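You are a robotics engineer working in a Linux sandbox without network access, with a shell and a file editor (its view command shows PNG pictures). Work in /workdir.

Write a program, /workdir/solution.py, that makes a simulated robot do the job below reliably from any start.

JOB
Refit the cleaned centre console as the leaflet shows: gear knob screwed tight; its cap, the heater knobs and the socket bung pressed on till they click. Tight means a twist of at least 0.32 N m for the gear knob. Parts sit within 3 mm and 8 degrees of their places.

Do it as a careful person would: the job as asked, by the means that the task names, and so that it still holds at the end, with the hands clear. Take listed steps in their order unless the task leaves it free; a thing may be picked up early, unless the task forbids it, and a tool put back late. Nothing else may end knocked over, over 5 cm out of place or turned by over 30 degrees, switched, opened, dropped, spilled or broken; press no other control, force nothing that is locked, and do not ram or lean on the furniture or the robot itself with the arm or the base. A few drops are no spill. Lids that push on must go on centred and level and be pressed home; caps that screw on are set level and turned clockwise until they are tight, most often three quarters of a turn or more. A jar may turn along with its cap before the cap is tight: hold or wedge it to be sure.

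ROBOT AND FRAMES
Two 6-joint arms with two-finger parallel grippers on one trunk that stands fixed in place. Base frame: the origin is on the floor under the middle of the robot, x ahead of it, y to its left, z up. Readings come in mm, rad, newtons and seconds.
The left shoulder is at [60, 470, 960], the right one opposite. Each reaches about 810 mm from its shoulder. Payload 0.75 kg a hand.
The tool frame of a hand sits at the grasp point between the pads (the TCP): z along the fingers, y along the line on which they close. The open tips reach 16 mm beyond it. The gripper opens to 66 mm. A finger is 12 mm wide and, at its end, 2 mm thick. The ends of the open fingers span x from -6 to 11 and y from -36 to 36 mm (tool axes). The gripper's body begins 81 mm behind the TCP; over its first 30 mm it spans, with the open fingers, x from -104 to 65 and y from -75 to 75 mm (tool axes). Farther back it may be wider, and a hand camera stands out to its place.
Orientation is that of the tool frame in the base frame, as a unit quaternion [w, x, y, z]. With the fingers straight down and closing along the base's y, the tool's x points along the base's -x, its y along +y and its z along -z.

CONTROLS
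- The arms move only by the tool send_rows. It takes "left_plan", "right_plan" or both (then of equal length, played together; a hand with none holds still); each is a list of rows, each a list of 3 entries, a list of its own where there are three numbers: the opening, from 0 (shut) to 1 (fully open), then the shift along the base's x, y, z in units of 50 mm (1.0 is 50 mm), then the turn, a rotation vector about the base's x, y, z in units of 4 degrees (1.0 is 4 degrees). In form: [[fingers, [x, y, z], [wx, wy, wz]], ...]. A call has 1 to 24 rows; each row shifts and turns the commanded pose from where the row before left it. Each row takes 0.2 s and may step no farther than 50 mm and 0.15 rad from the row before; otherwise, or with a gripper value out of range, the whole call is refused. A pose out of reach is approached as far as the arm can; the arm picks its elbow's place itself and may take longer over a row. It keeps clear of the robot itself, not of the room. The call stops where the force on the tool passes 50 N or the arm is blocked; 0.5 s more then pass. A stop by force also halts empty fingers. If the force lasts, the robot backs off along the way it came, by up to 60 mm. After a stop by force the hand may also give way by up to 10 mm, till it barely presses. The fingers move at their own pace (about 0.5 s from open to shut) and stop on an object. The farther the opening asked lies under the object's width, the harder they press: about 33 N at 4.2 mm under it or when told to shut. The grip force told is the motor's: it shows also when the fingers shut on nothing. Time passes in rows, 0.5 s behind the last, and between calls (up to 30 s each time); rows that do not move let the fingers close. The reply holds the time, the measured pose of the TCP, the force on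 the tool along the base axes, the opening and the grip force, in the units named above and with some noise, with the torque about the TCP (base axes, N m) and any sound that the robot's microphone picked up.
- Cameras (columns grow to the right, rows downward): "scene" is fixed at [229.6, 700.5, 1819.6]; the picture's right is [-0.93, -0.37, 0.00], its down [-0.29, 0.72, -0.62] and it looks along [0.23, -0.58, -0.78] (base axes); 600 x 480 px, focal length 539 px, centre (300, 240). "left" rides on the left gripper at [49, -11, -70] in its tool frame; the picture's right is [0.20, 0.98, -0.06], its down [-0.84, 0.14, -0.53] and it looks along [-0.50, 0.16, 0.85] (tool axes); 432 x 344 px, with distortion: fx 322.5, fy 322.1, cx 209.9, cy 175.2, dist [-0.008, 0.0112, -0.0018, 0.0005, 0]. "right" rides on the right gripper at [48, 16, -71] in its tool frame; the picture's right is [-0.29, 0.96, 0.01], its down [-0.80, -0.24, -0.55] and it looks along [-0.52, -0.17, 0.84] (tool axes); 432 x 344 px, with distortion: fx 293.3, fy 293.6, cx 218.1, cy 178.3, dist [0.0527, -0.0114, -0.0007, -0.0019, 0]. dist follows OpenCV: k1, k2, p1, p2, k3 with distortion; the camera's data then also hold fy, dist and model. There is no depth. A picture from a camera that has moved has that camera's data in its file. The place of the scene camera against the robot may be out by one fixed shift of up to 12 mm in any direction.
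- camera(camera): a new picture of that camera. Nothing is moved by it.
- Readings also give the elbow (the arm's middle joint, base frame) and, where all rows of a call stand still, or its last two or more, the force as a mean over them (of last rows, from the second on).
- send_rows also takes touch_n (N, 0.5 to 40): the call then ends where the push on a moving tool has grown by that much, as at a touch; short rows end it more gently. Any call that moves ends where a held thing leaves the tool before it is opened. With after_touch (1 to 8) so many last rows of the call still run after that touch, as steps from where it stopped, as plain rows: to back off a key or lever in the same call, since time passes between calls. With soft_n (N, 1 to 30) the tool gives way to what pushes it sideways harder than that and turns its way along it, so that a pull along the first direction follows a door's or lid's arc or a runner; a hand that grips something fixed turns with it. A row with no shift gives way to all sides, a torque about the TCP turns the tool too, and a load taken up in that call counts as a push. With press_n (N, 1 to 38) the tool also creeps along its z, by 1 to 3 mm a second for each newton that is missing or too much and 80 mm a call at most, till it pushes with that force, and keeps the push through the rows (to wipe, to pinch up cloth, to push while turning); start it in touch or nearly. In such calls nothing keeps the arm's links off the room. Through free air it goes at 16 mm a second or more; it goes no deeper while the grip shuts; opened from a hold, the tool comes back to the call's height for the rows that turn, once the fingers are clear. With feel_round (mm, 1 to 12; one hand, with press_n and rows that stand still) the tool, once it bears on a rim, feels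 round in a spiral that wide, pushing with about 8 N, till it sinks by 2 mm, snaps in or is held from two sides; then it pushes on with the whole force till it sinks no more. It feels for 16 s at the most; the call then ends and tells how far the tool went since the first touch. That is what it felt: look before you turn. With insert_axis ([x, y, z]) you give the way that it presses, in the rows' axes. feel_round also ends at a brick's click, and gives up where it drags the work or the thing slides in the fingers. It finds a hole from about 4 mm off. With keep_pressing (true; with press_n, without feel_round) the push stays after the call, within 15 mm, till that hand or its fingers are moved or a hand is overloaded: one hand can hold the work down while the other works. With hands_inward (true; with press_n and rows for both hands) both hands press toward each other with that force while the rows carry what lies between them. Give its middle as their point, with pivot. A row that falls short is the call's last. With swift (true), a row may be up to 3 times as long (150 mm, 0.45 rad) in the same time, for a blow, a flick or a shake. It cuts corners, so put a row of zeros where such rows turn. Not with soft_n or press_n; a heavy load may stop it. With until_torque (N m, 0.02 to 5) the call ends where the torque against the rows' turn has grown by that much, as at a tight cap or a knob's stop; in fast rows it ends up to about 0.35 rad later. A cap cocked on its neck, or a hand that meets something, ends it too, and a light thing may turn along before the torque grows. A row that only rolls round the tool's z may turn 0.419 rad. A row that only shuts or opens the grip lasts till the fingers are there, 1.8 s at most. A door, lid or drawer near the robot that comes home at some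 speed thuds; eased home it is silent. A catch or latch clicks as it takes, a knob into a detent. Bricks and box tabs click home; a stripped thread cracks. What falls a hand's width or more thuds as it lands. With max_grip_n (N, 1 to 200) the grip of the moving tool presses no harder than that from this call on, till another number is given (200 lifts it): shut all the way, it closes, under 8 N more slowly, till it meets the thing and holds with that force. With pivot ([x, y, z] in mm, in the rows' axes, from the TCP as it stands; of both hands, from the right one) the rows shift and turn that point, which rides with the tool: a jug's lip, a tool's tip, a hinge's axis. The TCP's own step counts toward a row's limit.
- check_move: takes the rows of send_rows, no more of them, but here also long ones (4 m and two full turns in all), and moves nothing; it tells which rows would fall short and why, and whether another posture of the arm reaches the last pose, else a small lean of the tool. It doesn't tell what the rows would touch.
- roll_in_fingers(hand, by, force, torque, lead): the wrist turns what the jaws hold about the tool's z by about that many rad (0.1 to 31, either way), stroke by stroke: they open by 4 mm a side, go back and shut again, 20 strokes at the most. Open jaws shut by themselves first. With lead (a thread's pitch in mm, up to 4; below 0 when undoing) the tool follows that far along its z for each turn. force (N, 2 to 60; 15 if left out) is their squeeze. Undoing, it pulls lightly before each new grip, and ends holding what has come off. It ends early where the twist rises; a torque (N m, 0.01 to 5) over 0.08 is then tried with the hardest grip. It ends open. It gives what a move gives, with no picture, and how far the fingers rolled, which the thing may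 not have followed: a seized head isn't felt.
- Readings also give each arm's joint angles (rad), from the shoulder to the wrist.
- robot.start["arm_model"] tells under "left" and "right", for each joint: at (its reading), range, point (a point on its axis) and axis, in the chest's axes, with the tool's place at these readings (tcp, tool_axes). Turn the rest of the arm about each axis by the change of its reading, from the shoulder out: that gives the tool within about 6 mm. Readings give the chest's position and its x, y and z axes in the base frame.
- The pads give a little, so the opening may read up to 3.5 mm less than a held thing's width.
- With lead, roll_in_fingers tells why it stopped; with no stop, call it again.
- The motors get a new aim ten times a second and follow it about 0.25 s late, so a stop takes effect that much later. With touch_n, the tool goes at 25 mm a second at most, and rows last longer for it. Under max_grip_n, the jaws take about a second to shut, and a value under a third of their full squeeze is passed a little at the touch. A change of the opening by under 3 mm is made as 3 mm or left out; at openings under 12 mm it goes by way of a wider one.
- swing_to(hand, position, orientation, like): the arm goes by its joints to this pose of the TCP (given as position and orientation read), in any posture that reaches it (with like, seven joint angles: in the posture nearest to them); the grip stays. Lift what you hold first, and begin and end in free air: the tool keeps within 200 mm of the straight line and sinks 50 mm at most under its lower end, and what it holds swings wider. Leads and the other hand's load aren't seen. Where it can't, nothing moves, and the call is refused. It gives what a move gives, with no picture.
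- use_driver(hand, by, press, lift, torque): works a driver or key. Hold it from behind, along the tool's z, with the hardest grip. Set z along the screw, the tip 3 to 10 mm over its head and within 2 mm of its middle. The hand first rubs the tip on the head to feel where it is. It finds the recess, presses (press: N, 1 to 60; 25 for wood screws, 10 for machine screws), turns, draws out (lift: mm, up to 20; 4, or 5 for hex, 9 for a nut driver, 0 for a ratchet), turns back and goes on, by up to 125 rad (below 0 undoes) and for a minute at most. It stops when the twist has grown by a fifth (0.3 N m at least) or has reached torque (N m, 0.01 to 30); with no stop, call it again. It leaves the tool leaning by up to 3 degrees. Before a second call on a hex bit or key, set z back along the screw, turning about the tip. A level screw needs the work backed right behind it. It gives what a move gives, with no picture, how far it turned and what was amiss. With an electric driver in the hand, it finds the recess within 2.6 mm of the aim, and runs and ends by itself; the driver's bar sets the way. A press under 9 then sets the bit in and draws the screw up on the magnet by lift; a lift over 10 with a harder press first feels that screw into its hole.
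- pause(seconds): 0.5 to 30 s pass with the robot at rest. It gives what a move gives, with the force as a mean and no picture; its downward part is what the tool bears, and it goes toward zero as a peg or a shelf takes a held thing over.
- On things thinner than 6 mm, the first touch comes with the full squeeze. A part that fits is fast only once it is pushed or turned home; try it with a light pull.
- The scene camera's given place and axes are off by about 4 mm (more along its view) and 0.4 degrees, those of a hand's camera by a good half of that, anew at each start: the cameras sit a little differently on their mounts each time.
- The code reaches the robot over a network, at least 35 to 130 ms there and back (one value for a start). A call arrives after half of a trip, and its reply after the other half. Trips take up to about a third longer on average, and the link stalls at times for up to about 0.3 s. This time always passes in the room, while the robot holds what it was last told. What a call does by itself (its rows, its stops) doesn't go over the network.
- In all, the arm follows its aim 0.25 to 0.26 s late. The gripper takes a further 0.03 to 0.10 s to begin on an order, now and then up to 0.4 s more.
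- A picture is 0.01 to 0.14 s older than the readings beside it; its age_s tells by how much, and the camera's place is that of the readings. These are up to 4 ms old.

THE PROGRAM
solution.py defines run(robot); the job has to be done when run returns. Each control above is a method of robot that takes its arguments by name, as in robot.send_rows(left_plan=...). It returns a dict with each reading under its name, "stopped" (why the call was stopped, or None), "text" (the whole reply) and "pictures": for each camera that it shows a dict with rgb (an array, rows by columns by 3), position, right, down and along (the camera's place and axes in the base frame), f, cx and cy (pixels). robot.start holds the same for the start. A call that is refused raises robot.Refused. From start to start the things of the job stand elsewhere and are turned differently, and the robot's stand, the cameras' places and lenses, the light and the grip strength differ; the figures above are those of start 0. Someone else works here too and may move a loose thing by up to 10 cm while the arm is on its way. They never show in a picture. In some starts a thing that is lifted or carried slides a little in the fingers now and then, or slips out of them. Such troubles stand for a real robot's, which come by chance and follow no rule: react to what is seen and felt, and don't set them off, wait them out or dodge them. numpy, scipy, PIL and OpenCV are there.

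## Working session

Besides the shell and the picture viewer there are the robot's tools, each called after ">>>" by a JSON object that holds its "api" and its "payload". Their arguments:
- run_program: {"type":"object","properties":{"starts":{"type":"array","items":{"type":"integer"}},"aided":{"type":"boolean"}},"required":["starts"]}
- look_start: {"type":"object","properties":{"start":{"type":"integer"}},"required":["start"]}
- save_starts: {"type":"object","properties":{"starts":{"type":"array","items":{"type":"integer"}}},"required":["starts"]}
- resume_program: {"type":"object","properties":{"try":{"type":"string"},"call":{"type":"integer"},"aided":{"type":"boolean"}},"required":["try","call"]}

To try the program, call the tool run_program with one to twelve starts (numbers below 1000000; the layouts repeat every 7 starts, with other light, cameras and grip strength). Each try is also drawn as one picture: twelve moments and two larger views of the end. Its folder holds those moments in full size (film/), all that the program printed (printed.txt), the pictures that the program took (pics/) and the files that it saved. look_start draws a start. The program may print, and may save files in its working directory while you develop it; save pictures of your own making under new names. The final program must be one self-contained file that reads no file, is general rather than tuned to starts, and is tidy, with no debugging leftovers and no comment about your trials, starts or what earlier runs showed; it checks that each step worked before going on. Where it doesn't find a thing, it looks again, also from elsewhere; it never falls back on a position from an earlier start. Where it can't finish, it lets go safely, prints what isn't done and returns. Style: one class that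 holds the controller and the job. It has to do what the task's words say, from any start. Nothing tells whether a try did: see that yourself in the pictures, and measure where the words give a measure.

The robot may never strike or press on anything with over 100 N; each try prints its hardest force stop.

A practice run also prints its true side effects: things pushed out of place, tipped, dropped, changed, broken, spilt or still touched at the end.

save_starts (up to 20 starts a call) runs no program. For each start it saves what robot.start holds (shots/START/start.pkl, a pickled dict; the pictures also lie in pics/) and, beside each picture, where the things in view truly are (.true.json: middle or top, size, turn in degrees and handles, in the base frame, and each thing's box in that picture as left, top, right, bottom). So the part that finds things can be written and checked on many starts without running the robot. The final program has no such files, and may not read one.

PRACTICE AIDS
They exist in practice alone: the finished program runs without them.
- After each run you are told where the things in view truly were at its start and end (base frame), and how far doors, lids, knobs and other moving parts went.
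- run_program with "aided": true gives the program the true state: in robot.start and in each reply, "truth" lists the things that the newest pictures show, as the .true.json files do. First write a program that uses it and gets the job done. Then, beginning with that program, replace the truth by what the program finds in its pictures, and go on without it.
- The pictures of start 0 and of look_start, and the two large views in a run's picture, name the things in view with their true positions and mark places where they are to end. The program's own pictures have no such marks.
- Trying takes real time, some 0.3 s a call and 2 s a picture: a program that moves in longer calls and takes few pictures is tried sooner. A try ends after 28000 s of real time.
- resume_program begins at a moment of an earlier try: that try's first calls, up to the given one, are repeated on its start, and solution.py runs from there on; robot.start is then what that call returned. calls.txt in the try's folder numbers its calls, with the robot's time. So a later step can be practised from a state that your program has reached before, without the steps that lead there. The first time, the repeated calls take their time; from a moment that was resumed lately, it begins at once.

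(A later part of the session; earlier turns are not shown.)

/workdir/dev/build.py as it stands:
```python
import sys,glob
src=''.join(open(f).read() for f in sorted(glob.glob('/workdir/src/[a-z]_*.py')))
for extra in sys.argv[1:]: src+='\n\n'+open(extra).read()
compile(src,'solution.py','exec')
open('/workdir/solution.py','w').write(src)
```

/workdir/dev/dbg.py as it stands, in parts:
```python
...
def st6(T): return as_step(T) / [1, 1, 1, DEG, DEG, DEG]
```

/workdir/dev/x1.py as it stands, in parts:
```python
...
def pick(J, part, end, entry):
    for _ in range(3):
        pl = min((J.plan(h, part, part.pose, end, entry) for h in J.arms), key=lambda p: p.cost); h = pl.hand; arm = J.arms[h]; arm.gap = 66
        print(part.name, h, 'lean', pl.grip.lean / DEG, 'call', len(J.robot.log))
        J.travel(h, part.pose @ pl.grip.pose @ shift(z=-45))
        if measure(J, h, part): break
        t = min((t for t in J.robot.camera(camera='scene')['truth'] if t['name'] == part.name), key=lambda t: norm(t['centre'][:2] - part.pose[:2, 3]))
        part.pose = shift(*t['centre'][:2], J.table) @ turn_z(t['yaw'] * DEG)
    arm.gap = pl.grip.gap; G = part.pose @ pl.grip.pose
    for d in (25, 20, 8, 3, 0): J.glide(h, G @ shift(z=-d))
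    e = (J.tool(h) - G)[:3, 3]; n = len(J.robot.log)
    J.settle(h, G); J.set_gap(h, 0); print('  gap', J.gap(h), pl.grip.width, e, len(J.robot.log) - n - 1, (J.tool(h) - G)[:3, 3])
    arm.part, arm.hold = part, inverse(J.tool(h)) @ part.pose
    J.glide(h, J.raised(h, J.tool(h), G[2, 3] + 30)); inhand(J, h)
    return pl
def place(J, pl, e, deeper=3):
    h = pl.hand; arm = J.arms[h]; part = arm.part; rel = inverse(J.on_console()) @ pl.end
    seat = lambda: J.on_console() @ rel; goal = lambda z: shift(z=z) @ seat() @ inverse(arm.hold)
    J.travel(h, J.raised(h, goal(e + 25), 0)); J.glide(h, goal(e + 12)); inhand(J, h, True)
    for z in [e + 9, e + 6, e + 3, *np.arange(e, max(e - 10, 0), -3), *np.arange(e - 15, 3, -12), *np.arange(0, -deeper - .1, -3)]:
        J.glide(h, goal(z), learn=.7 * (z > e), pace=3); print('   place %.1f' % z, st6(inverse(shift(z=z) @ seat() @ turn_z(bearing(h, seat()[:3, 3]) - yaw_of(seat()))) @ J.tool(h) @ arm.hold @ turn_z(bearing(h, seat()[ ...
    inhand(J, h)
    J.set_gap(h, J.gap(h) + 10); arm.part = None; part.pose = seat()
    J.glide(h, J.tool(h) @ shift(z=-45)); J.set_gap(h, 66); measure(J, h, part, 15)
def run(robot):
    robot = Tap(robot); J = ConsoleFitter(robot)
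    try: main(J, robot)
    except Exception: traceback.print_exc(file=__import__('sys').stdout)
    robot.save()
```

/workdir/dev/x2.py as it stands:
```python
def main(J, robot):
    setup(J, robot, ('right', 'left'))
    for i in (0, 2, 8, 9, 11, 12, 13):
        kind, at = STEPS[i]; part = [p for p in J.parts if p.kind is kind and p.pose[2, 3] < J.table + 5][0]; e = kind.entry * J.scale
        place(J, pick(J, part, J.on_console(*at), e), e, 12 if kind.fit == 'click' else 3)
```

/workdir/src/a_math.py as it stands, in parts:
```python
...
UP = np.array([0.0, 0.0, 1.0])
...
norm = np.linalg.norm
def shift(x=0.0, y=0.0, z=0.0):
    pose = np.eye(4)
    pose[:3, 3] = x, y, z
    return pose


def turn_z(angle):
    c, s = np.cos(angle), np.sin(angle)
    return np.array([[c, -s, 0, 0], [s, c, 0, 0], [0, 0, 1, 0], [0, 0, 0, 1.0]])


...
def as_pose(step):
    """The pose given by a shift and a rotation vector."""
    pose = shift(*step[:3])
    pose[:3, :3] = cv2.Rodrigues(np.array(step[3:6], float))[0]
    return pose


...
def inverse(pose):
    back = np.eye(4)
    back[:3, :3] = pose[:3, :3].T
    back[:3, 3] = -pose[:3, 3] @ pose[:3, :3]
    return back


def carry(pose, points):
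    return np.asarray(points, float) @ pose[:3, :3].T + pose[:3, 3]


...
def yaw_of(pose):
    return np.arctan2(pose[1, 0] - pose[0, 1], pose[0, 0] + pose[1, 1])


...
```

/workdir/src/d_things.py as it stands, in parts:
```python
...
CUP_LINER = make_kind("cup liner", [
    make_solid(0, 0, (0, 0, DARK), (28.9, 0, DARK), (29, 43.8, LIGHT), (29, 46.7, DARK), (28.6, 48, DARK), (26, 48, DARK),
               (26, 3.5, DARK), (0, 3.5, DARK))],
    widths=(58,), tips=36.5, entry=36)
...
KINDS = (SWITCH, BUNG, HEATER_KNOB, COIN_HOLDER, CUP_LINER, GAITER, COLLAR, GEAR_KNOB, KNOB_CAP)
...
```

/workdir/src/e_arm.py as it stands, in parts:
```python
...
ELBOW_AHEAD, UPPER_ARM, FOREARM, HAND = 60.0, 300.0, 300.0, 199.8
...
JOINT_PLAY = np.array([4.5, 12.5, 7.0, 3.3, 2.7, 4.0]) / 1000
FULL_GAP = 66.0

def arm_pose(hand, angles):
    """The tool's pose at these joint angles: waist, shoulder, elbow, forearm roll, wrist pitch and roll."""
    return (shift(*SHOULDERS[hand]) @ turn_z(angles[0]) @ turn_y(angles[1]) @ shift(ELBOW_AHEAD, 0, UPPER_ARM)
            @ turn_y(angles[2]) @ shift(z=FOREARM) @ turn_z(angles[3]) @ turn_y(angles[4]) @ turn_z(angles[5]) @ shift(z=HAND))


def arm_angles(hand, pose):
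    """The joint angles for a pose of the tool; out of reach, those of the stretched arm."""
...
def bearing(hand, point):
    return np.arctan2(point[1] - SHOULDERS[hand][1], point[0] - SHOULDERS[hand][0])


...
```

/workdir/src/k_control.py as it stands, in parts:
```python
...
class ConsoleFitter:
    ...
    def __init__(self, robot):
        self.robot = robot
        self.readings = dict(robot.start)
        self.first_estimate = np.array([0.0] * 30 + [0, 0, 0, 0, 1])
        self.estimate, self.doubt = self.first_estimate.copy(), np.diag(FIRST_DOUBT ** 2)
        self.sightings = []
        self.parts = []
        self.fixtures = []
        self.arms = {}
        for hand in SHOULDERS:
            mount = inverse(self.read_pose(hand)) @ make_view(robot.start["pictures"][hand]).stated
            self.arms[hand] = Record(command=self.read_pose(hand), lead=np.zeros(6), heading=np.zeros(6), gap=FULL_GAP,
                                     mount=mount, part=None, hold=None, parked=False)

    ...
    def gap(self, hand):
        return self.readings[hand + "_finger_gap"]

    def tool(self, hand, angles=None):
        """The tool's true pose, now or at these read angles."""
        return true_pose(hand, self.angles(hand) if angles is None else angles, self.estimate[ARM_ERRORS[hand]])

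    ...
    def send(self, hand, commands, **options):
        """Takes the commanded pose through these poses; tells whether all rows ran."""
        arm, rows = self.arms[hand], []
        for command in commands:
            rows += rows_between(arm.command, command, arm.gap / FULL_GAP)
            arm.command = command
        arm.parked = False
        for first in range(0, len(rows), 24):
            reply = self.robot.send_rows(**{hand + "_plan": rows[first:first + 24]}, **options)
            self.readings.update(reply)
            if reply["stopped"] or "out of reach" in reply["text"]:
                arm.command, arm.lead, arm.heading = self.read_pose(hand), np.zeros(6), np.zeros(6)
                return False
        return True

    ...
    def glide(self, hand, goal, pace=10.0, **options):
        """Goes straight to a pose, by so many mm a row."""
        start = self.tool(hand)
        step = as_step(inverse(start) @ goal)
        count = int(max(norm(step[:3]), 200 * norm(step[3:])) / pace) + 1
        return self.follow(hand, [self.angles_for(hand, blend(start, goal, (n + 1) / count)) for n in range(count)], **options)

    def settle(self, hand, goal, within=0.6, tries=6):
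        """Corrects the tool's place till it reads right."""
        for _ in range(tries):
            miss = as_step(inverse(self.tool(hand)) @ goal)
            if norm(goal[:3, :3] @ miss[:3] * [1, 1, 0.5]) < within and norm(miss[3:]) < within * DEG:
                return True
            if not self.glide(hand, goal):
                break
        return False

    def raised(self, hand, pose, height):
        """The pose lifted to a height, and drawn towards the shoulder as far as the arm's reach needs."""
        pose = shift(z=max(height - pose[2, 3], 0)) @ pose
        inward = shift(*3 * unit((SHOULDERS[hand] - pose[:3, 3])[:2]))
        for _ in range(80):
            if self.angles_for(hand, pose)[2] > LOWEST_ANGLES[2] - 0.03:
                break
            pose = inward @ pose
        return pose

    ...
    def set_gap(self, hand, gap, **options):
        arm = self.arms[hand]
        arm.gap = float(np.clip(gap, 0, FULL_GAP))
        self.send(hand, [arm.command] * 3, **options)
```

```bash
cd /workdir; python - <<'E'
s=open('src/k_control.py').read()
a=s.index('    def settle'); b=s.index('    def raised')
s=s[:a]+'''    def miss(self, hand, goal, way, point=(0, 0, 12)):
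        """How far a point that rides on the tool still has to go along a way, and how far it is to the side."""
        offset = carry(self.tool(hand), point) - carry(goal, point)
        return -offset @ way, offset - (offset @ way) * way

    def nudge(self, hand, way, length, aside=(0, 0, 0)):
        """A short step along a way; a step to the side is left to the wrist, whose joints stick least."""
        x, y, _ = np.linalg.solve(np.column_stack([self.tool(hand)[:3, :2], way]), aside) / HAND
        swing = shift(z=-HAND) @ as_pose([0, 0, 0, -y, x, 0]) @ shift(z=HAND)
        return self.send(hand, [shift(*way * length) @ self.arms[hand].command @ swing])

    def creep(self, hand, goal, way, point=(0, 0, 12), within=0.8):
        """Goes the last millimetres to a pose in small, corrected steps; tells whether it got there."""
        spare = self.miss(hand, goal, way, point)[0] + 9
        for _ in range(12):
            ahead, aside = self.miss(hand, goal, way, point)
            if spare < 0 or ahead < 1.2 and norm(aside) < within or ahead < -2.5:
                break
            length = np.clip(0.6 * ahead, 1.5, 6) if ahead > 1.2 else 0
            spare -= length
            if not self.nudge(hand, way, length, -0.6 * aside * (norm(aside) > 0.4)):
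                return False
        return self.miss(hand, goal, way, point)[0] < 3

    def lean_on(self, hand, rest, force):
        """Presses down with about this force, from a commanded pose at which the tool just touches."""
        angles = self.angles(hand)
        arms = [(arm_pose(hand, angles + 1e-4 * step) - arm_pose(hand, angles))[2, 3] / 1e-4 for step in np.eye(6)]
        return self.send(hand, [arm_pose(hand, arm_angles(hand, rest) - force * np.array(arms) / JOINT_STIFFNESS)] * 2)

'''+s[b:]
s=s.replace('''            self.readings.update(reply)
''','''            self.readings.update(reply)
            self.sounds += reply.get("heard", "")
''').replace("        self.parts = []\n","        self.sounds = \"\"\n        self.parts = []\n")
open('src/k_control.py','w').write(s)
s=open('src/e_arm.py').read()
s=s.replace("FULL_GAP = 66.0","JOINT_STIFFNESS = np.array([300, 300, 300, 80, 80, 80]) * 1000.0\nFULL_GAP = 66.0")
open('src/e_arm.py','w').write(s)
s=open('dev/x1.py').read()
s=s.replace("    for d in (25, 20, 8, 3, 0): J.glide(h, G @ shift(z=-d))\n","    J.glide(h, G @ shift(z=-22))\n")
s=s.replace("J.settle(h, G); J.set_gap(h, 0);","J.creep(h, G, G[:3, 2]); e = (J.tool(h) - G)[:3, 3]; J.set_gap(h, 0, max_grip_n=5 if part.kind is CUP_LINER else 200);")
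a=s.index("    for z in [e + 9"); b=s.index("    J.set_gap(h, J.gap(h) + 10)")
s=s[:a]+'''    foot = arm.hold[:3, 3]; n = len(J.robot.log)
    def show(t): print('   ', t, st6(inverse(seat() @ turn_z(bearing(h, seat()[:3, 3]) - yaw_of(seat()))) @ J.tool(h) @ arm.hold @ turn_z(bearing(h, seat()[:3, 3]) - yaw_of(seat()))).round(1), (J.readings[h + '_force'] @ turn_z(bearing(h, seat()[:3, 3]))[:3, :3]).round(0))
    J.creep(h, goal(e + 2.5), -UP, foot); show('crept %d e=%.1f' % (len(J.robot.log) - n, e)); spare = J.miss(h, goal(0), -UP, foot)[0]
    while True:
        ahead = J.miss(h, goal(0), -UP, foot)[0]
        if ahead < -1 or ahead - spare > 8: break
        st = 4 if ahead > e - 8 or ahead < 15 else 10
        J.nudge(h, -UP, st); spare -= st; show('in %.0f' % spare)
    if part.kind.fit == 'click':
        rest = arm.command; J.sounds = ''
        for F in range(4, 33, 4): J.lean_on(h, rest, F); show('F %d' % F)
        J.send(h, [rest])
    if part.kind.fit == 'screw': return
    J.glide(h, J.tool(h), learn=0)
'''+s[b:]
s=s.replace("def run(robot):",'''def keep(J):
    n = len(J.robot.log) - 1; pickle.dump({k: v for k, v in vars(J).items() if k != 'robot'}, open('state%d.pkl' % n, 'wb')); print('KEPT', n)
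def restore(J, path):
    vars(J).update(pickle.load(open(path, 'rb')))
    for p in J.parts: p.kind = [k for k in KINDS if k.name == p.kind.name][0]
def run(robot):''')
open('dev/x1.py','w').write(s)
E
sed -i 's/for i in (0, 2, 8, 9, 11, 12, 13):/for i in (0, 6, 9, 12, 13, 14):/' dev/x2.py; echo "    keep(J)" >> dev/x2.py
python dev/build.py dev/dbg.py dev/x1.py dev/x2.py
```

```text
(no output)
```

>>> {"api": "run_program", "payload": {"starts": [0,1], "aided": true}}

```text
start 0: the program ran to its end; ended at 251 s after 207 calls; force stops 0; side effects: console knob is still touched; picture: runs/014_start0/film.png
truly, at the start (base frame, mm): centre console middle [547.0, -69.0, 805.0], turned -80.0 degrees; red switch middle [545.0, 271.0, 755.0], turned -105.0 degrees; blue switch middle [446.0, 196.0, 755.0], turned -82.0 degrees; yellow switch middle [451.0, 373.0, 755.0], turned -102.0 degrees; orange switch middle [515.0, 212.0, 755.0], turned -132.0 degrees; green switch middle [519.0, 332.0, 755.0], turned -91.0 degrees; white switch middle [487.0, 259.0, 755.0], turned -85.0 degrees; cup liner middle [488.0, -359.0, 767.0], turned -78.0 degrees; cup liner middle [411.0, -478.0, 767.0], turned -82.0 degrees; coin holder middle [539.0, -497.0, 757.0], turned -74.0 degrees; gear gaiter middle [605.0, -371.0, 771.0], turned -100.0 degrees; gaiter collar middle [746.0, 319.0, 747.0], turned -89.0 degrees; gear knob middle [731.0, -341.0, 766.0], turned -93.0 degrees; knob cap middle [705.0, -502.0, 749.0], turned -100.0 degrees; heater knob middle [642.0, 216.0, 752.0], turned -97.0 degrees; heater knob middle [620.0, 314.0, 752.0], turned -83.0 degrees
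truly, at the end (base frame, mm): centre console middle [547.0, -70.0, 805.0], turned -80.0 degrees; red switch middle [571.0, 58.0, 789.0], turned -80.0 degrees; blue switch middle [446.0, 196.0, 755.0], turned -82.0 degrees; yellow switch middle [451.0, 373.0, 755.0], turned -102.0 degrees; orange switch middle [515.0, 212.0, 755.0], turned -132.0 degrees; green switch middle [519.0, 332.0, 755.0], turned -91.0 degrees; white switch middle [487.0, 259.0, 755.0], turned -85.0 degrees; cup liner middle [613.0, -173.0, 805.0], turned -17.0 degrees; cup liner middle [411.0, -478.0, 767.0], turned -82.0 degrees; coin holder middle [539.0, -497.0, 757.0], turned -74.0 degrees; gear gaiter middle [541.0, -33.0, 813.0], turned -80.0 degrees; gaiter collar middle [541.0, -33.0, 847.0], turned -125.0 degrees; gear knob middle [541.0, -32.0, 889.0], turned -65.0 degrees; knob cap middle [705.0, -502.0, 749.0], turned -100.0 degrees; heater knob middle [570.0, 118.0, 801.0], turned -110.0 degrees; heater knob middle [620.0, 314.0, 752.0], turned -83.0 degrees

  console True [ 0.14 -0.07  0.03] 0.05
    crept 7 e=84.8 [-0.  -0.  87.2  0.2  0.2 -0.7] [21.  0.  0.]
    in 83 [-0.7  0.1 80.5  0.2  0.5 -0.7] [25.  1.  0.]
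    in 79 [-0.9  0.1 77.1  0.2  0.5 -0.7] [25.  1.  0.]
    in 75 [-0.9  0.5 74.5  0.3  0.5 -0.7] [24.  1. -0.]
    in 65 [-0.8  0.4 64.8  0.3  0.5 -0.6] [23. -0. -0.]
    in 55 [-2.2  0.3 53.3  0.2  0.5 -0.5] [25.  1. -1.]
    in 45 [-2.4  0.3 45.4  0.2  0.3 -0.5] [21. -0. -0.]
    in 35 [-1.   0.3 38.2  0.2 -0.2 -0.4] [21.  1. -1.]
    in 25 [-0.7  0.4 32.6  0.3 -0.4 -0.5] [14. -0. -1.]
    in 15 [ 0.1 -0.9 27.8  0.  -0.8 -0.7] [ 8. -1.  2.]
  measure gear gaiter [ 0.25 -0.83 -0.25  0.03 -0.01  0.21] sup 0.87 seen 0.66
gaiter collar left lean 36.0 call 146
  measure gaiter collar [-1.87 -0.71 -0.97  0.    0.01  0.  ] sup 0.90 seen 1.00
  gap 30.4 32.329231377961115 [-0.47 -0.26  0.53] 7 [-0.17 -0.45  0.73]
  inhand [ 0.52  0.03  0.87 -0.21 -0.04 -0.04] sup 0.72 seen 0.81 sd [0.2  0.69 0.29 0.53 0.69 1.  ] gap 30.4
  inhand [ 0.21  0.73 -1.45 -2.67  0.56 -0.02] sup 0.79 seen 0.81 sd [0.21 0.82 0.28 0.73 0.75 1.  ] gap 30.4
  console True [ 0.08 -0.17 -0.02] 0.05
    crept 2 e=26.7 [-0.3 -0.7 30.2 -0.1  3.2  0.1] [-6. -0.  3.]
    in 26 [ 0.2 -0.4 28.3 -0.2  3.1  0.1] [ 3. -0.  3.]
    in 22 [ 0.3 -0.6 24.7 -0.1  2.9 -0. ] [ 3. -0.  4.]
    in 18 [-0.1 -0.5 21.4 -0.1  2.8 -0. ] [4. 1. 3.]
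    in 14 [ 0.1 -0.6 17.  -0.1  2.9 -0. ] [4. 1. 3.]
    in 4 [ 0.3 -0.4  8.1 -0.1  2.8 -0. ] [2. 0. 3.]
    in 0 [ 0.6 -0.5  4.3 -0.1  2.8 -0. ] [2. 0. 4.]
    in -4 [ 0.5 -0.5  0.  -0.1  2.9 -0. ] [2. 1. 3.]
    in -8 [ 1.2 -0.6 -0.6 -0.1  2.5  0.1] [8. 1. 8.]
    in -12 [ 1.4 -0.5 -0.7 -0.1  2.5  0.1] [ 2.  1. 12.]
  measure gaiter collar [ 0.2   0.85 -0.41  0.03  0.01  0.  ] sup 0.73 seen 1.00
gear knob right lean 28.0 call 180
  measure gear knob [-0.33  1.06 -0.83 -0.05 -0.01 -0.  ] sup 0.90 seen 1.00
  gap 45.8 47.40444551388712 [-0.73 -0.24  0.63] 4 [ 1.17 -0.24  0.63]
  inhand [-0.02  1.65  0.37  0.12  0.16  0.01] sup 0.76 seen 0.84 sd [0.21 0.26 0.17 0.38 0.33 1.  ] gap 45.8
  inhand [ 0.09  0.17 -0.05  0.05 -0.07 -0.01] sup 0.73 seen 0.84 sd [0.21 0.25 0.18 0.37 0.34 1.  ] gap 45.8
  console True [-0.01  0.06 -0.04] 0.05
    crept 9 e=15.9 [ 0.4  0.3 17.3  0.4 -0.5  0.1] [1. 0. 1.]
    in 13 [ 1.   0.4 15.1  0.3 -0.6  0.1] [6. 0. 2.]
    in 9 [ 1.2  0.3 14.   0.3 -0.7  0.1] [4. 0. 2.]
    in 5 [ 1.2  0.1 11.3  0.1 -0.8  0.3] [ 0. -0.  6.]
    in 1 [ 1.6  0.1 11.1  0.  -0.9  0.4] [ 5.  0. 10.]
KEPT 207

start 1: the program ran to its end; ended at 267 s after 210 calls; force stops 0; side effects: console knob is still touched; picture: runs/014_start1/film.png
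truly, at the start (base frame, mm): centre console middle [504.0, -127.0, 789.0], turned -76.0 degrees; red switch middle [351.0, 226.0, 743.0], turned -100.0 degrees; blue switch middle [277.0, 12.0, 743.0], turned -88.0 degrees; yellow switch middle [360.0, 342.0, 743.0], turned -91.0 degrees; orange switch middle [253.0, 59.0, 743.0], turned -126.0 degrees; green switch middle [316.0, 84.0, 743.0], turned -124.0 degrees; white switch middle [307.0, 281.0, 743.0], turned -97.0 degrees; cup liner middle [373.0, -375.0, 754.0], turned -84.0 degrees; cup liner middle [423.0, -473.0, 754.0], turned -51.0 degrees; coin holder middle [608.0, -531.0, 744.0], turned -64.0 degrees; gear gaiter middle [548.0, -406.0, 757.0], turned -70.0 degrees; gaiter collar middle [599.0, 325.0, 735.0], turned -51.0 degrees; gear knob middle [723.0, -258.0, 753.0], turned -103.0 degrees; knob cap middle [722.0, -393.0, 738.0], turned -93.0 degrees; heater knob middle [429.0, 133.0, 740.0], turned -87.0 degrees; heater knob middle [446.0, 207.0, 740.0], turned -114.0 degrees
truly, at the end (base frame, mm): centre console middle [504.0, -127.0, 789.0], turned -76.0 degrees; blue switch middle [277.0, 12.0, 743.0], turned -88.0 degrees; orange switch middle [253.0, 59.0, 743.0], turned -126.0 degrees; green switch middle [316.0, 84.0, 743.0], turned -124.0 degrees; cup liner middle [565.0, -218.0, 795.0], turned -61.0 degrees; cup liner middle [423.0, -473.0, 754.0], turned -51.0 degrees; coin holder middle [608.0, -531.0, 744.0], turned -64.0 degrees; gear gaiter middle [496.0, -93.0, 795.0], turned -77.0 degrees; gear knob middle [496.0, -94.0, 864.0], turned -121.0 degrees; knob cap middle [722.0, -393.0, 738.0], turned -93.0 degrees; heater knob middle [513.0, 45.0, 785.0], turned -121.0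 degrees; heater knob middle [446.0, 207.0, 740.0], turned -114.0 degrees; socket bung middle [510.0, 122.0, 745.0], turned -72.0 degrees; leaflet middle [745.0, 64.0, 860.0], turned -65.0 degrees
 [-0.01 -0.01  0.08  0.13 -0.14  0.11] sup 0.89 seen 0.56 sd [0.12 0.2  0.27 0.36 0.21 0.51] gap 24.0
  console True [ 0.08 -0.12  0.11] 0.05
    crept 2 e=77.4 [-0.5 -0.5 77.8 -0.1  0.1 -0.4] [-10.   0.   0.]
    in 74 [ 0.4 -0.6 76.1 -0.1  0.  -0.4] [-4.  0.  1.]
    in 70 [ 0.6 -0.5 72.1 -0.2 -0.1 -0.3] [4. 0. 3.]
    in 66 [ 0.6 -0.4 69.1 -0.1 -0.1 -0.2] [4. 0. 2.]
    in 56 [ 0.6 -0.4 60.7 -0.2 -0.2 -0.1] [ 3. -0.  4.]
    in 46 [ 1.8 -0.3 50.7 -0.1 -0.3 -0.1] [2. 0. 2.]
    in 36 [ 1.6 -0.3 40.3 -0.1 -0.1 -0.1] [ 1. -0.  3.]
    in 26 [ 1.3 -0.1 29.  -0.1 -0.  -0.2] [2. 0. 4.]
    in 16 [ 1.1  0.1 19.5 -0.  -0.2 -0.2] [3. 1. 4.]
    in 6 [ 1.2 -0.   9.2  0.  -0.3 -0.3] [ 2. -0.  3.]
    in 2 [ 0.9 -0.   5.2 -0.  -0.1 -0.3] [-1. -0.  3.]
    in -2 [ 1.2  0.4  4.8 -0.1 -0.2 -0.3] [ 2. -1.  7.]
    in -6 [ 0.9  0.4 -0.3 -0.1 -0.2 -0.3] [ 3.  1. 10.]
    in -10 [ 1.1  0.4 -0.3 -0.  -0.3 -0.3] [ 5.  0. 13.]
  measure gear gaiter [-0.76  0.87 -0.44  0.05 -0.04 -0.31] sup 0.78 seen 0.78
gaiter collar left lean 36.0 call 156
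  measure gaiter collar [-9.6   3.93 -0.13 -0.04  0.    0.  ] sup 0.89 seen 1.00
  gap 0.0 29.464905904355202 [ -6.1  -18.03  22.48] 7 [ -5.49 -18.04  21.93]
  inhand [ 1.33  5.35 -2.28  2.09 -1.43 -1.59] sup 0.74 seen 0.94 sd [0.59 0.99 0.6  0.98 0.81 0.9 ] gap 0.0
  inhand [ 0.03  1.39  0.5   1.64  0.19 -0.3 ] sup 0.21 seen 0.93 sd [0.88 1.57 0.97 1.62 1.08 0.93] gap 0.0
  console True [ 0.1 -0.3 -0.1] 0.05
    crept 5 e=24.4 [-0.2 -0.5 26.6 -0.7 -0.1 -0.4] [15. -1.  0.]
    in 23 [ 1.  -0.6 27.1 -0.7 -0.4 -0.5] [12.  1.  1.]
    in 19 [ 0.8 -1.  24.7 -0.7 -0.5 -0.7] [11.  0.  1.]
    in 15 [ 1.7 -1.2 24.4 -0.7 -0.8 -0.8] [ 6. -0.  2.]
  measure gaiter collar [-4.11 10.56  1.   -0.   -0.    0.  ] sup 0.45 seen 0.44
gear knob right lean 32.0 call 187
  measure gear knob [-13.81   3.98  -0.32  -0.09  -0.04   0.  ] sup 0.90 seen 1.00
  gap 42.2 43.207074700617014 [0.14 0.36 0.57] 5 [ 1.49 -0.15  1.89]
  inhand [ 0.44  0.67  0.07 -0.26 -0.08  0.03] sup 0.81 seen 0.85 sd [0.18 0.23 0.1  0.34 0.32 1.  ] gap 42.2
  inhand [ 0.09 -0.02 -0.01  0.02 -0.03  0.  ] sup 0.67 seen 0.84 sd [0.19 0.23 0.14 0.39 0.32 1.  ] gap 42.2
  console True [-0.05 -0.23 -0.11] 0.05
    crept 4 e=14.5 [-0.5  0.2 17.7  0.  -0.2 -0.4] [2. 1. 2.]
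    in 14 [-0.4  0.3 13.9  0.1 -0.3 -0.4] [2. 0. 3.]
    in 10 [ 0.2 -0.1  9.9 -0.1 -0.3 -0.2] [ 4. -0.  2.]
    in 6 [ 0.5 -0.3  9.7 -0.2 -0.4 -0.1] [1. 1. 6.]
    in 2 [ 0.5 -0.4  9.8 -0.4 -0.5 -0.3] [ 2.  1. 10.]
KEPT 210
```

```bash
cd /workdir; tail -n +9 runs/014_start0/printed.txt | cut -c1-100 | head -92
```

```text
red switch left lean 32.0 call 19
  measure red switch [-0.24 -0.5  -0.46 -0.   -0.02 -0.14] sup 0.86 seen 1.00
  gap 26.8 27.975582921816283 [0.18 0.27 0.33] 6 [ 0.49 -0.22  0.73]
  inhand [ 3.    0.47 -1.17  0.27 -1.07 -0.18] sup 0.80 seen 0.74 sd [0.64 0.28 0.34 0.65 0.74 0.85]
  inhand [-3.1   0.15  1.16 -0.1   2.19  0.18] sup 0.77 seen 0.72 sd [0.63 0.25 0.28 0.61 0.7  0.86]
  console True [-0.12 -0.01  0.22] 0.05
    crept 4 e=15.1 [-0.3  0.5 16.2  1.5  1.1  0.2] [-4. -1.  3.]
    in 12 [ 0.5  0.9 14.4  1.7  0.9  0.1] [-0. -1.  4.]
    in 8 [ 0.4  0.5 12.   1.5  1.   0. ] [-6. -1.  6.]
    in 4 [ 0.7  0.5 11.9  1.6  0.8 -0.1] [-2. -0.  8.]
    in 0 [ 0.8  0.6 11.8  1.4  0.7 -0.2] [-15.  -1.  12.]
  measure red switch [-0.17 -0.59 -0.16 -0.02  0.02  0.09] sup 0.62 seen 1.00
heater knob left lean 20.0 call 47
  measure heater knob [-1.02  0.16  0.62  0.08 -0.02 -0.  ] sup 0.91 seen 1.00
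  gap 35.0 36.60969068281039 [-0.33 -0.13  0.29] 5 [ 1.48 -0.02  0.69]
  inhand [-0.14  1.42 -0.79  1.2  -0.29 -0.02] sup 0.75 seen 0.67 sd [0.27 0.55 0.58 0.68 0.59 1.  ]
  inhand [ 0.11  0.67 -0.69  0.04 -0.04  0.  ] sup 0.88 seen 0.69 sd [0.22 0.47 0.34 0.46 0.55 1.  ]
  console False [0. 0. 0.] 0
    crept 4 e=11.8 [-0.  -0.  12.8  0.3 -0.  -0.3] [ 4. -1.  1.]
    in 9 [ 1.1  0.1 11.6  0.3 -0.3 -0.3] [ 2. -0.  4.]
    in 5 [ 1.   0.4  7.6  0.3 -0.3 -0.3] [ 1. -1.  3.]
    in 1 [ 0.5  0.3  3.8  0.3 -0.3 -0.3] [ 2. -1.  4.]
    in -3 [ 0.8  0.3  0.8  0.3 -0.4 -0.3] [ 2. -1.  3.]
    in -7 [ 1.5  0.1  0.5  0.3 -0.6 -0.3] [-9.  0.  7.]
    in -11 [ 1.6  0.2  0.3  0.2 -0.6 -0.2] [-11.  -0.  12.]
   ! 71 None {'heard': 'snap'}
    F 4 [ 1.3  0.4 -1.   0.3 -0.4 -0.3] [-16.  -0.  13.]
    F 8 [ 1.3  0.4 -1.1  0.2 -0.5 -0.2] [-7. -1. 19.]
    F 12 [ 1.3  0.5 -1.1  0.2 -0.5 -0.2] [-5.  0. 20.]
    F 16 [ 1.4  0.5 -1.2  0.1 -0.7 -0.1] [ 4. -0. 23.]
    F 20 [ 1.4  0.5 -1.2  0.1 -0.6 -0.2] [-11.  -1.  25.]
    F 24 [ 1.5  0.5 -1.3  0.  -0.7 -0.2] [ 9. -0. 30.]
    F 28 [ 1.5  0.5 -1.3  0.  -0.7 -0.2] [-5. -1. 32.]
    F 32 [ 1.5  0.5 -1.3  0.  -0.7 -0.2] [-7. -0. 33.]
  measure heater knob [-0.55 -0.32  0.29  0.07 -0.01  0.  ] sup 0.90 seen 1.00
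cup liner right lean 16.0 call 85
  measure cup liner [-1.36  0.67 -0.49 -0.05  0.09  0.  ] sup 0.78 seen 0.97
  gap 57.4 62.45182528244125 [-0.4   0.55  1.05] 4 [0.5  0.65 1.15]
  inhand [ 1.55  2.99 -3.    0.96 -0.1   0.01] sup 0.44 seen 0.86 sd [0.93 0.24 0.56 0.32 0.73 1.  ]
  inhand [ 2.23  0.62 -0.25  0.71 -1.55 -0.11] sup 0.52 seen 0.90 sd [0.38 0.35 0.34 0.43 0.37 1.  ]
  console True [ 0.11  0.   -0.06] 0.05
    crept 2 e=38.8 [ 0.1  0.3 42.  -0.3 -1.  -0. ] [ 2. -0.  3.]
    in 38 [-0.8  0.9 37.8 -0.3 -1.  -0.1] [ 2. -1.  3.]
    in 34 [-0.1  0.8 34.9 -0.3 -1.1 -0.1] [2. 0. 4.]
    in 30 [ 1.6  0.3 34.1 -0.4 -1.6  0.1] [ 0. -0.  4.]
    in 26 [ 3.8  0.5 33.  -0.4 -2.  -0. ] [-2. -2.  6.]
    in 22 [ 5.8  0.  31.5 -0.5 -2.5  0.1] [-3. -1.  7.]
  measure cup liner [-3.15 -2.04 -0.74  0.01 -0.03 -0.  ] sup 0.31 seen 0.78
gear gaiter right lean 24.0 call 111
  measure gear gaiter [-0.82  0.31 -0.27  0.05  0.06  0.09] sup 0.94 seen 0.72
  gap 27.2 27.564659720818863 [0.1  0.32 1.1 ] 5 [0.2  1.21 1.  ]
  inhand [-1.39  0.34 -0.76  0.01  0.38 -0.12] sup 0.75 seen 0.58 sd [0.13 0.43 0.27 0.39 0.26 0.51]
  inhand [ 0.02 -0.19  0.14 -0.24 -0.37  0.08] sup 0.82 seen 0.59 sd [0.15 0.4  0.26 0.41 0.25 0.54]
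  console True [ 0.14 -0.07  0.03] 0.05
    crept 7 e=84.8 [-0.  -0.  87.2  0.2  0.2 -0.7] [21.  0.  0.]
    in 83 [-0.7  0.1 80.5  0.2  0.5 -0.7] [25.  1.  0.]
    in 79 [-0.9  0.1 77.1  0.2  0.5 -0.7] [25.  1.  0.]
    in 75 [-0.9  0.5 74.5  0.3  0.5 -0.7] [24.  1. -0.]
    in 65 [-0.8  0.4 64.8  0.3  0.5 -0.6] [23. -0. -0.]
    in 55 [-2.2  0.3 53.3  0.2  0.5 -0.5] [25.  1. -1.]
    in 45 [-2.4  0.3 45.4  0.2  0.3 -0.5] [21. -0. -0.]
    in 35 [-1.   0.3 38.2  0.2 -0.2 -0.4] [21.  1. -1.]
    in 25 [-0.7  0.4 32.6  0.3 -0.4 -0.5] [14. -0. -1.]
    in 15 [ 0.1 -0.9 27.8  0.  -0.8 -0.7] [ 8. -1.  2.]
  measure gear gaiter [ 0.25 -0.83 -0.25  0.03 -0.01  0.21] sup 0.87 seen 0.66
gaiter collar left lean 36.0 call 146
  measure gaiter collar [-1.87 -0.71 -0.97  0.    0.01  0.  ] sup 0.90 seen 1.00
  gap 30.4 32.329231377961115 [-0.47 -0.26  0.53] 7 [-0.17 -0.45  0.73]
  inhand [ 0.52  0.03  0.87 -0.21 -0.04 -0.04] sup 0.72 seen 0.81 sd [0.2  0.69 0.29 0.53 0.69 1.  ]
  inhand [ 0.21  0.73 -1.45 -2.67  0.56 -0.02] sup 0.79 seen 0.81 sd [0.21 0.82 0.28 0.73 0.75 1.  ]
  console True [ 0.08 -0.17 -0.02] 0.05
    crept 2 e=26.7 [-0.3 -0.7 30.2 -0.1  3.2  0.1] [-6. -0.  3.]
    in 26 [ 0.2 -0.4 28.3 -0.2  3.1  0.1] [ 3. -0.  3.]
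    in 22 [ 0.3 -0.6 24.7 -0.1  2.9 -0. ] [ 3. -0.  4.]
    in 18 [-0.1 -0.5 21.4 -0.1  2.8 -0. ] [4. 1. 3.]
    in 14 [ 0.1 -0.6 17.  -0.1  2.9 -0. ] [4. 1. 3.]
    in 4 [ 0.3 -0.4  8.1 -0.1  2.8 -0. ] [2. 0. 3.]
    in 0 [ 0.6 -0.5  4.3 -0.1  2.8 -0. ] [2. 0. 4.]
    in -4 [ 0.5 -0.5  0.  -0.1  2.9 -0. ] [2. 1. 3.]
    in -8 [ 1.2 -0.6 -0.6 -0.1  2.5  0.1] [8. 1. 8.]
    in -12 [ 1.4 -0.5 -0.7 -0.1  2.5  0.1] [ 2.  1. 12.]
  measure gaiter collar [ 0.2   0.85 -0.41  0.03  0.01  0.  ] sup 0.73 seen 1.00
gear knob right lean 28.0 call 180
  measure gear knob [-0.33  1.06 -0.83 -0.05 -0.01 -0.  ] sup 0.90 seen 1.00
  gap 45.8 47.40444551388712 [-0.73 -0.24  0.63] 4 [ 1.17 -0.24  0.63]
  inhand [-0.02  1.65  0.37  0.12  0.16  0.01] sup 0.76 seen 0.84 sd [0.21 0.26 0.17 0.38 0.33 1.  ]
  inhand [ 0.09  0.17 -0.05  0.05 -0.07 -0.01] sup 0.73 seen 0.84 sd [0.21 0.25 0.18 0.37 0.34 1.  ]
  console True [-0.01  0.06 -0.04] 0.05
    crept 9 e=15.9 [ 0.4  0.3 17.3  0.4 -0.5  0.1] [1. 0. 1.]
    in 13 [ 1.   0.4 15.1  0.3 -0.6  0.1] [6. 0. 2.]
    in 9 [ 1.2  0.3 14.   0.3 -0.7  0.1] [4. 0. 2.]
    in 5 [ 1.2  0.1 11.3  0.1 -0.8  0.3] [ 0. -0.  6.]
```

```bash
cd /workdir && ls && ls src dev tmp runs | head -100 && wc -l src/* dev/*.py
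```

```text
dev
pics
runs
shots
solution.py
src
start0
tmp
dev:
base.py
build.py
dbg.py
geo.py
lib.py
mont.py
x1.py
x2.py
x3.py

runs:
002_start1
003_start0
004_start0
005_start0
005_start1
005_start2
005_start3
005_start4
005_start5
006_start1
007_start1
008_start1
009_start0
009_start1
009_start4
010_start1
011_start1
011_start5
012_start1
013_start5
014_start0
014_start1

src:
a_math.py
b_shapes.py
c_vision.py
d_things.py
e_arm.py
k_control.py
l_look.py
m_plan.py

tmp:
a.py
b.py
cal.pkl
cal.py
cal2.py
cons.pkl
cons.py
depth.py
err.py
err2.py
fing.py
m.png
m2.png
mounts.pkl
parts.py
parts2.py
plan.py
prof.py
servo.py
   94 src/a_math.py
  156 src/b_shapes.py
  190 src/c_vision.py
   95 src/d_things.py
  123 src/e_arm.py
  199 src/k_control.py
   66 src/l_look.py
   48 src/m_plan.py
   55 dev/base.py
    5 dev/build.py
   21 dev/dbg.py
   50 dev/geo.py
   26 dev/lib.py
   18 dev/mont.py
   78 dev/x1.py
    6 dev/x2.py
   24 dev/x3.py
 1254 total
```

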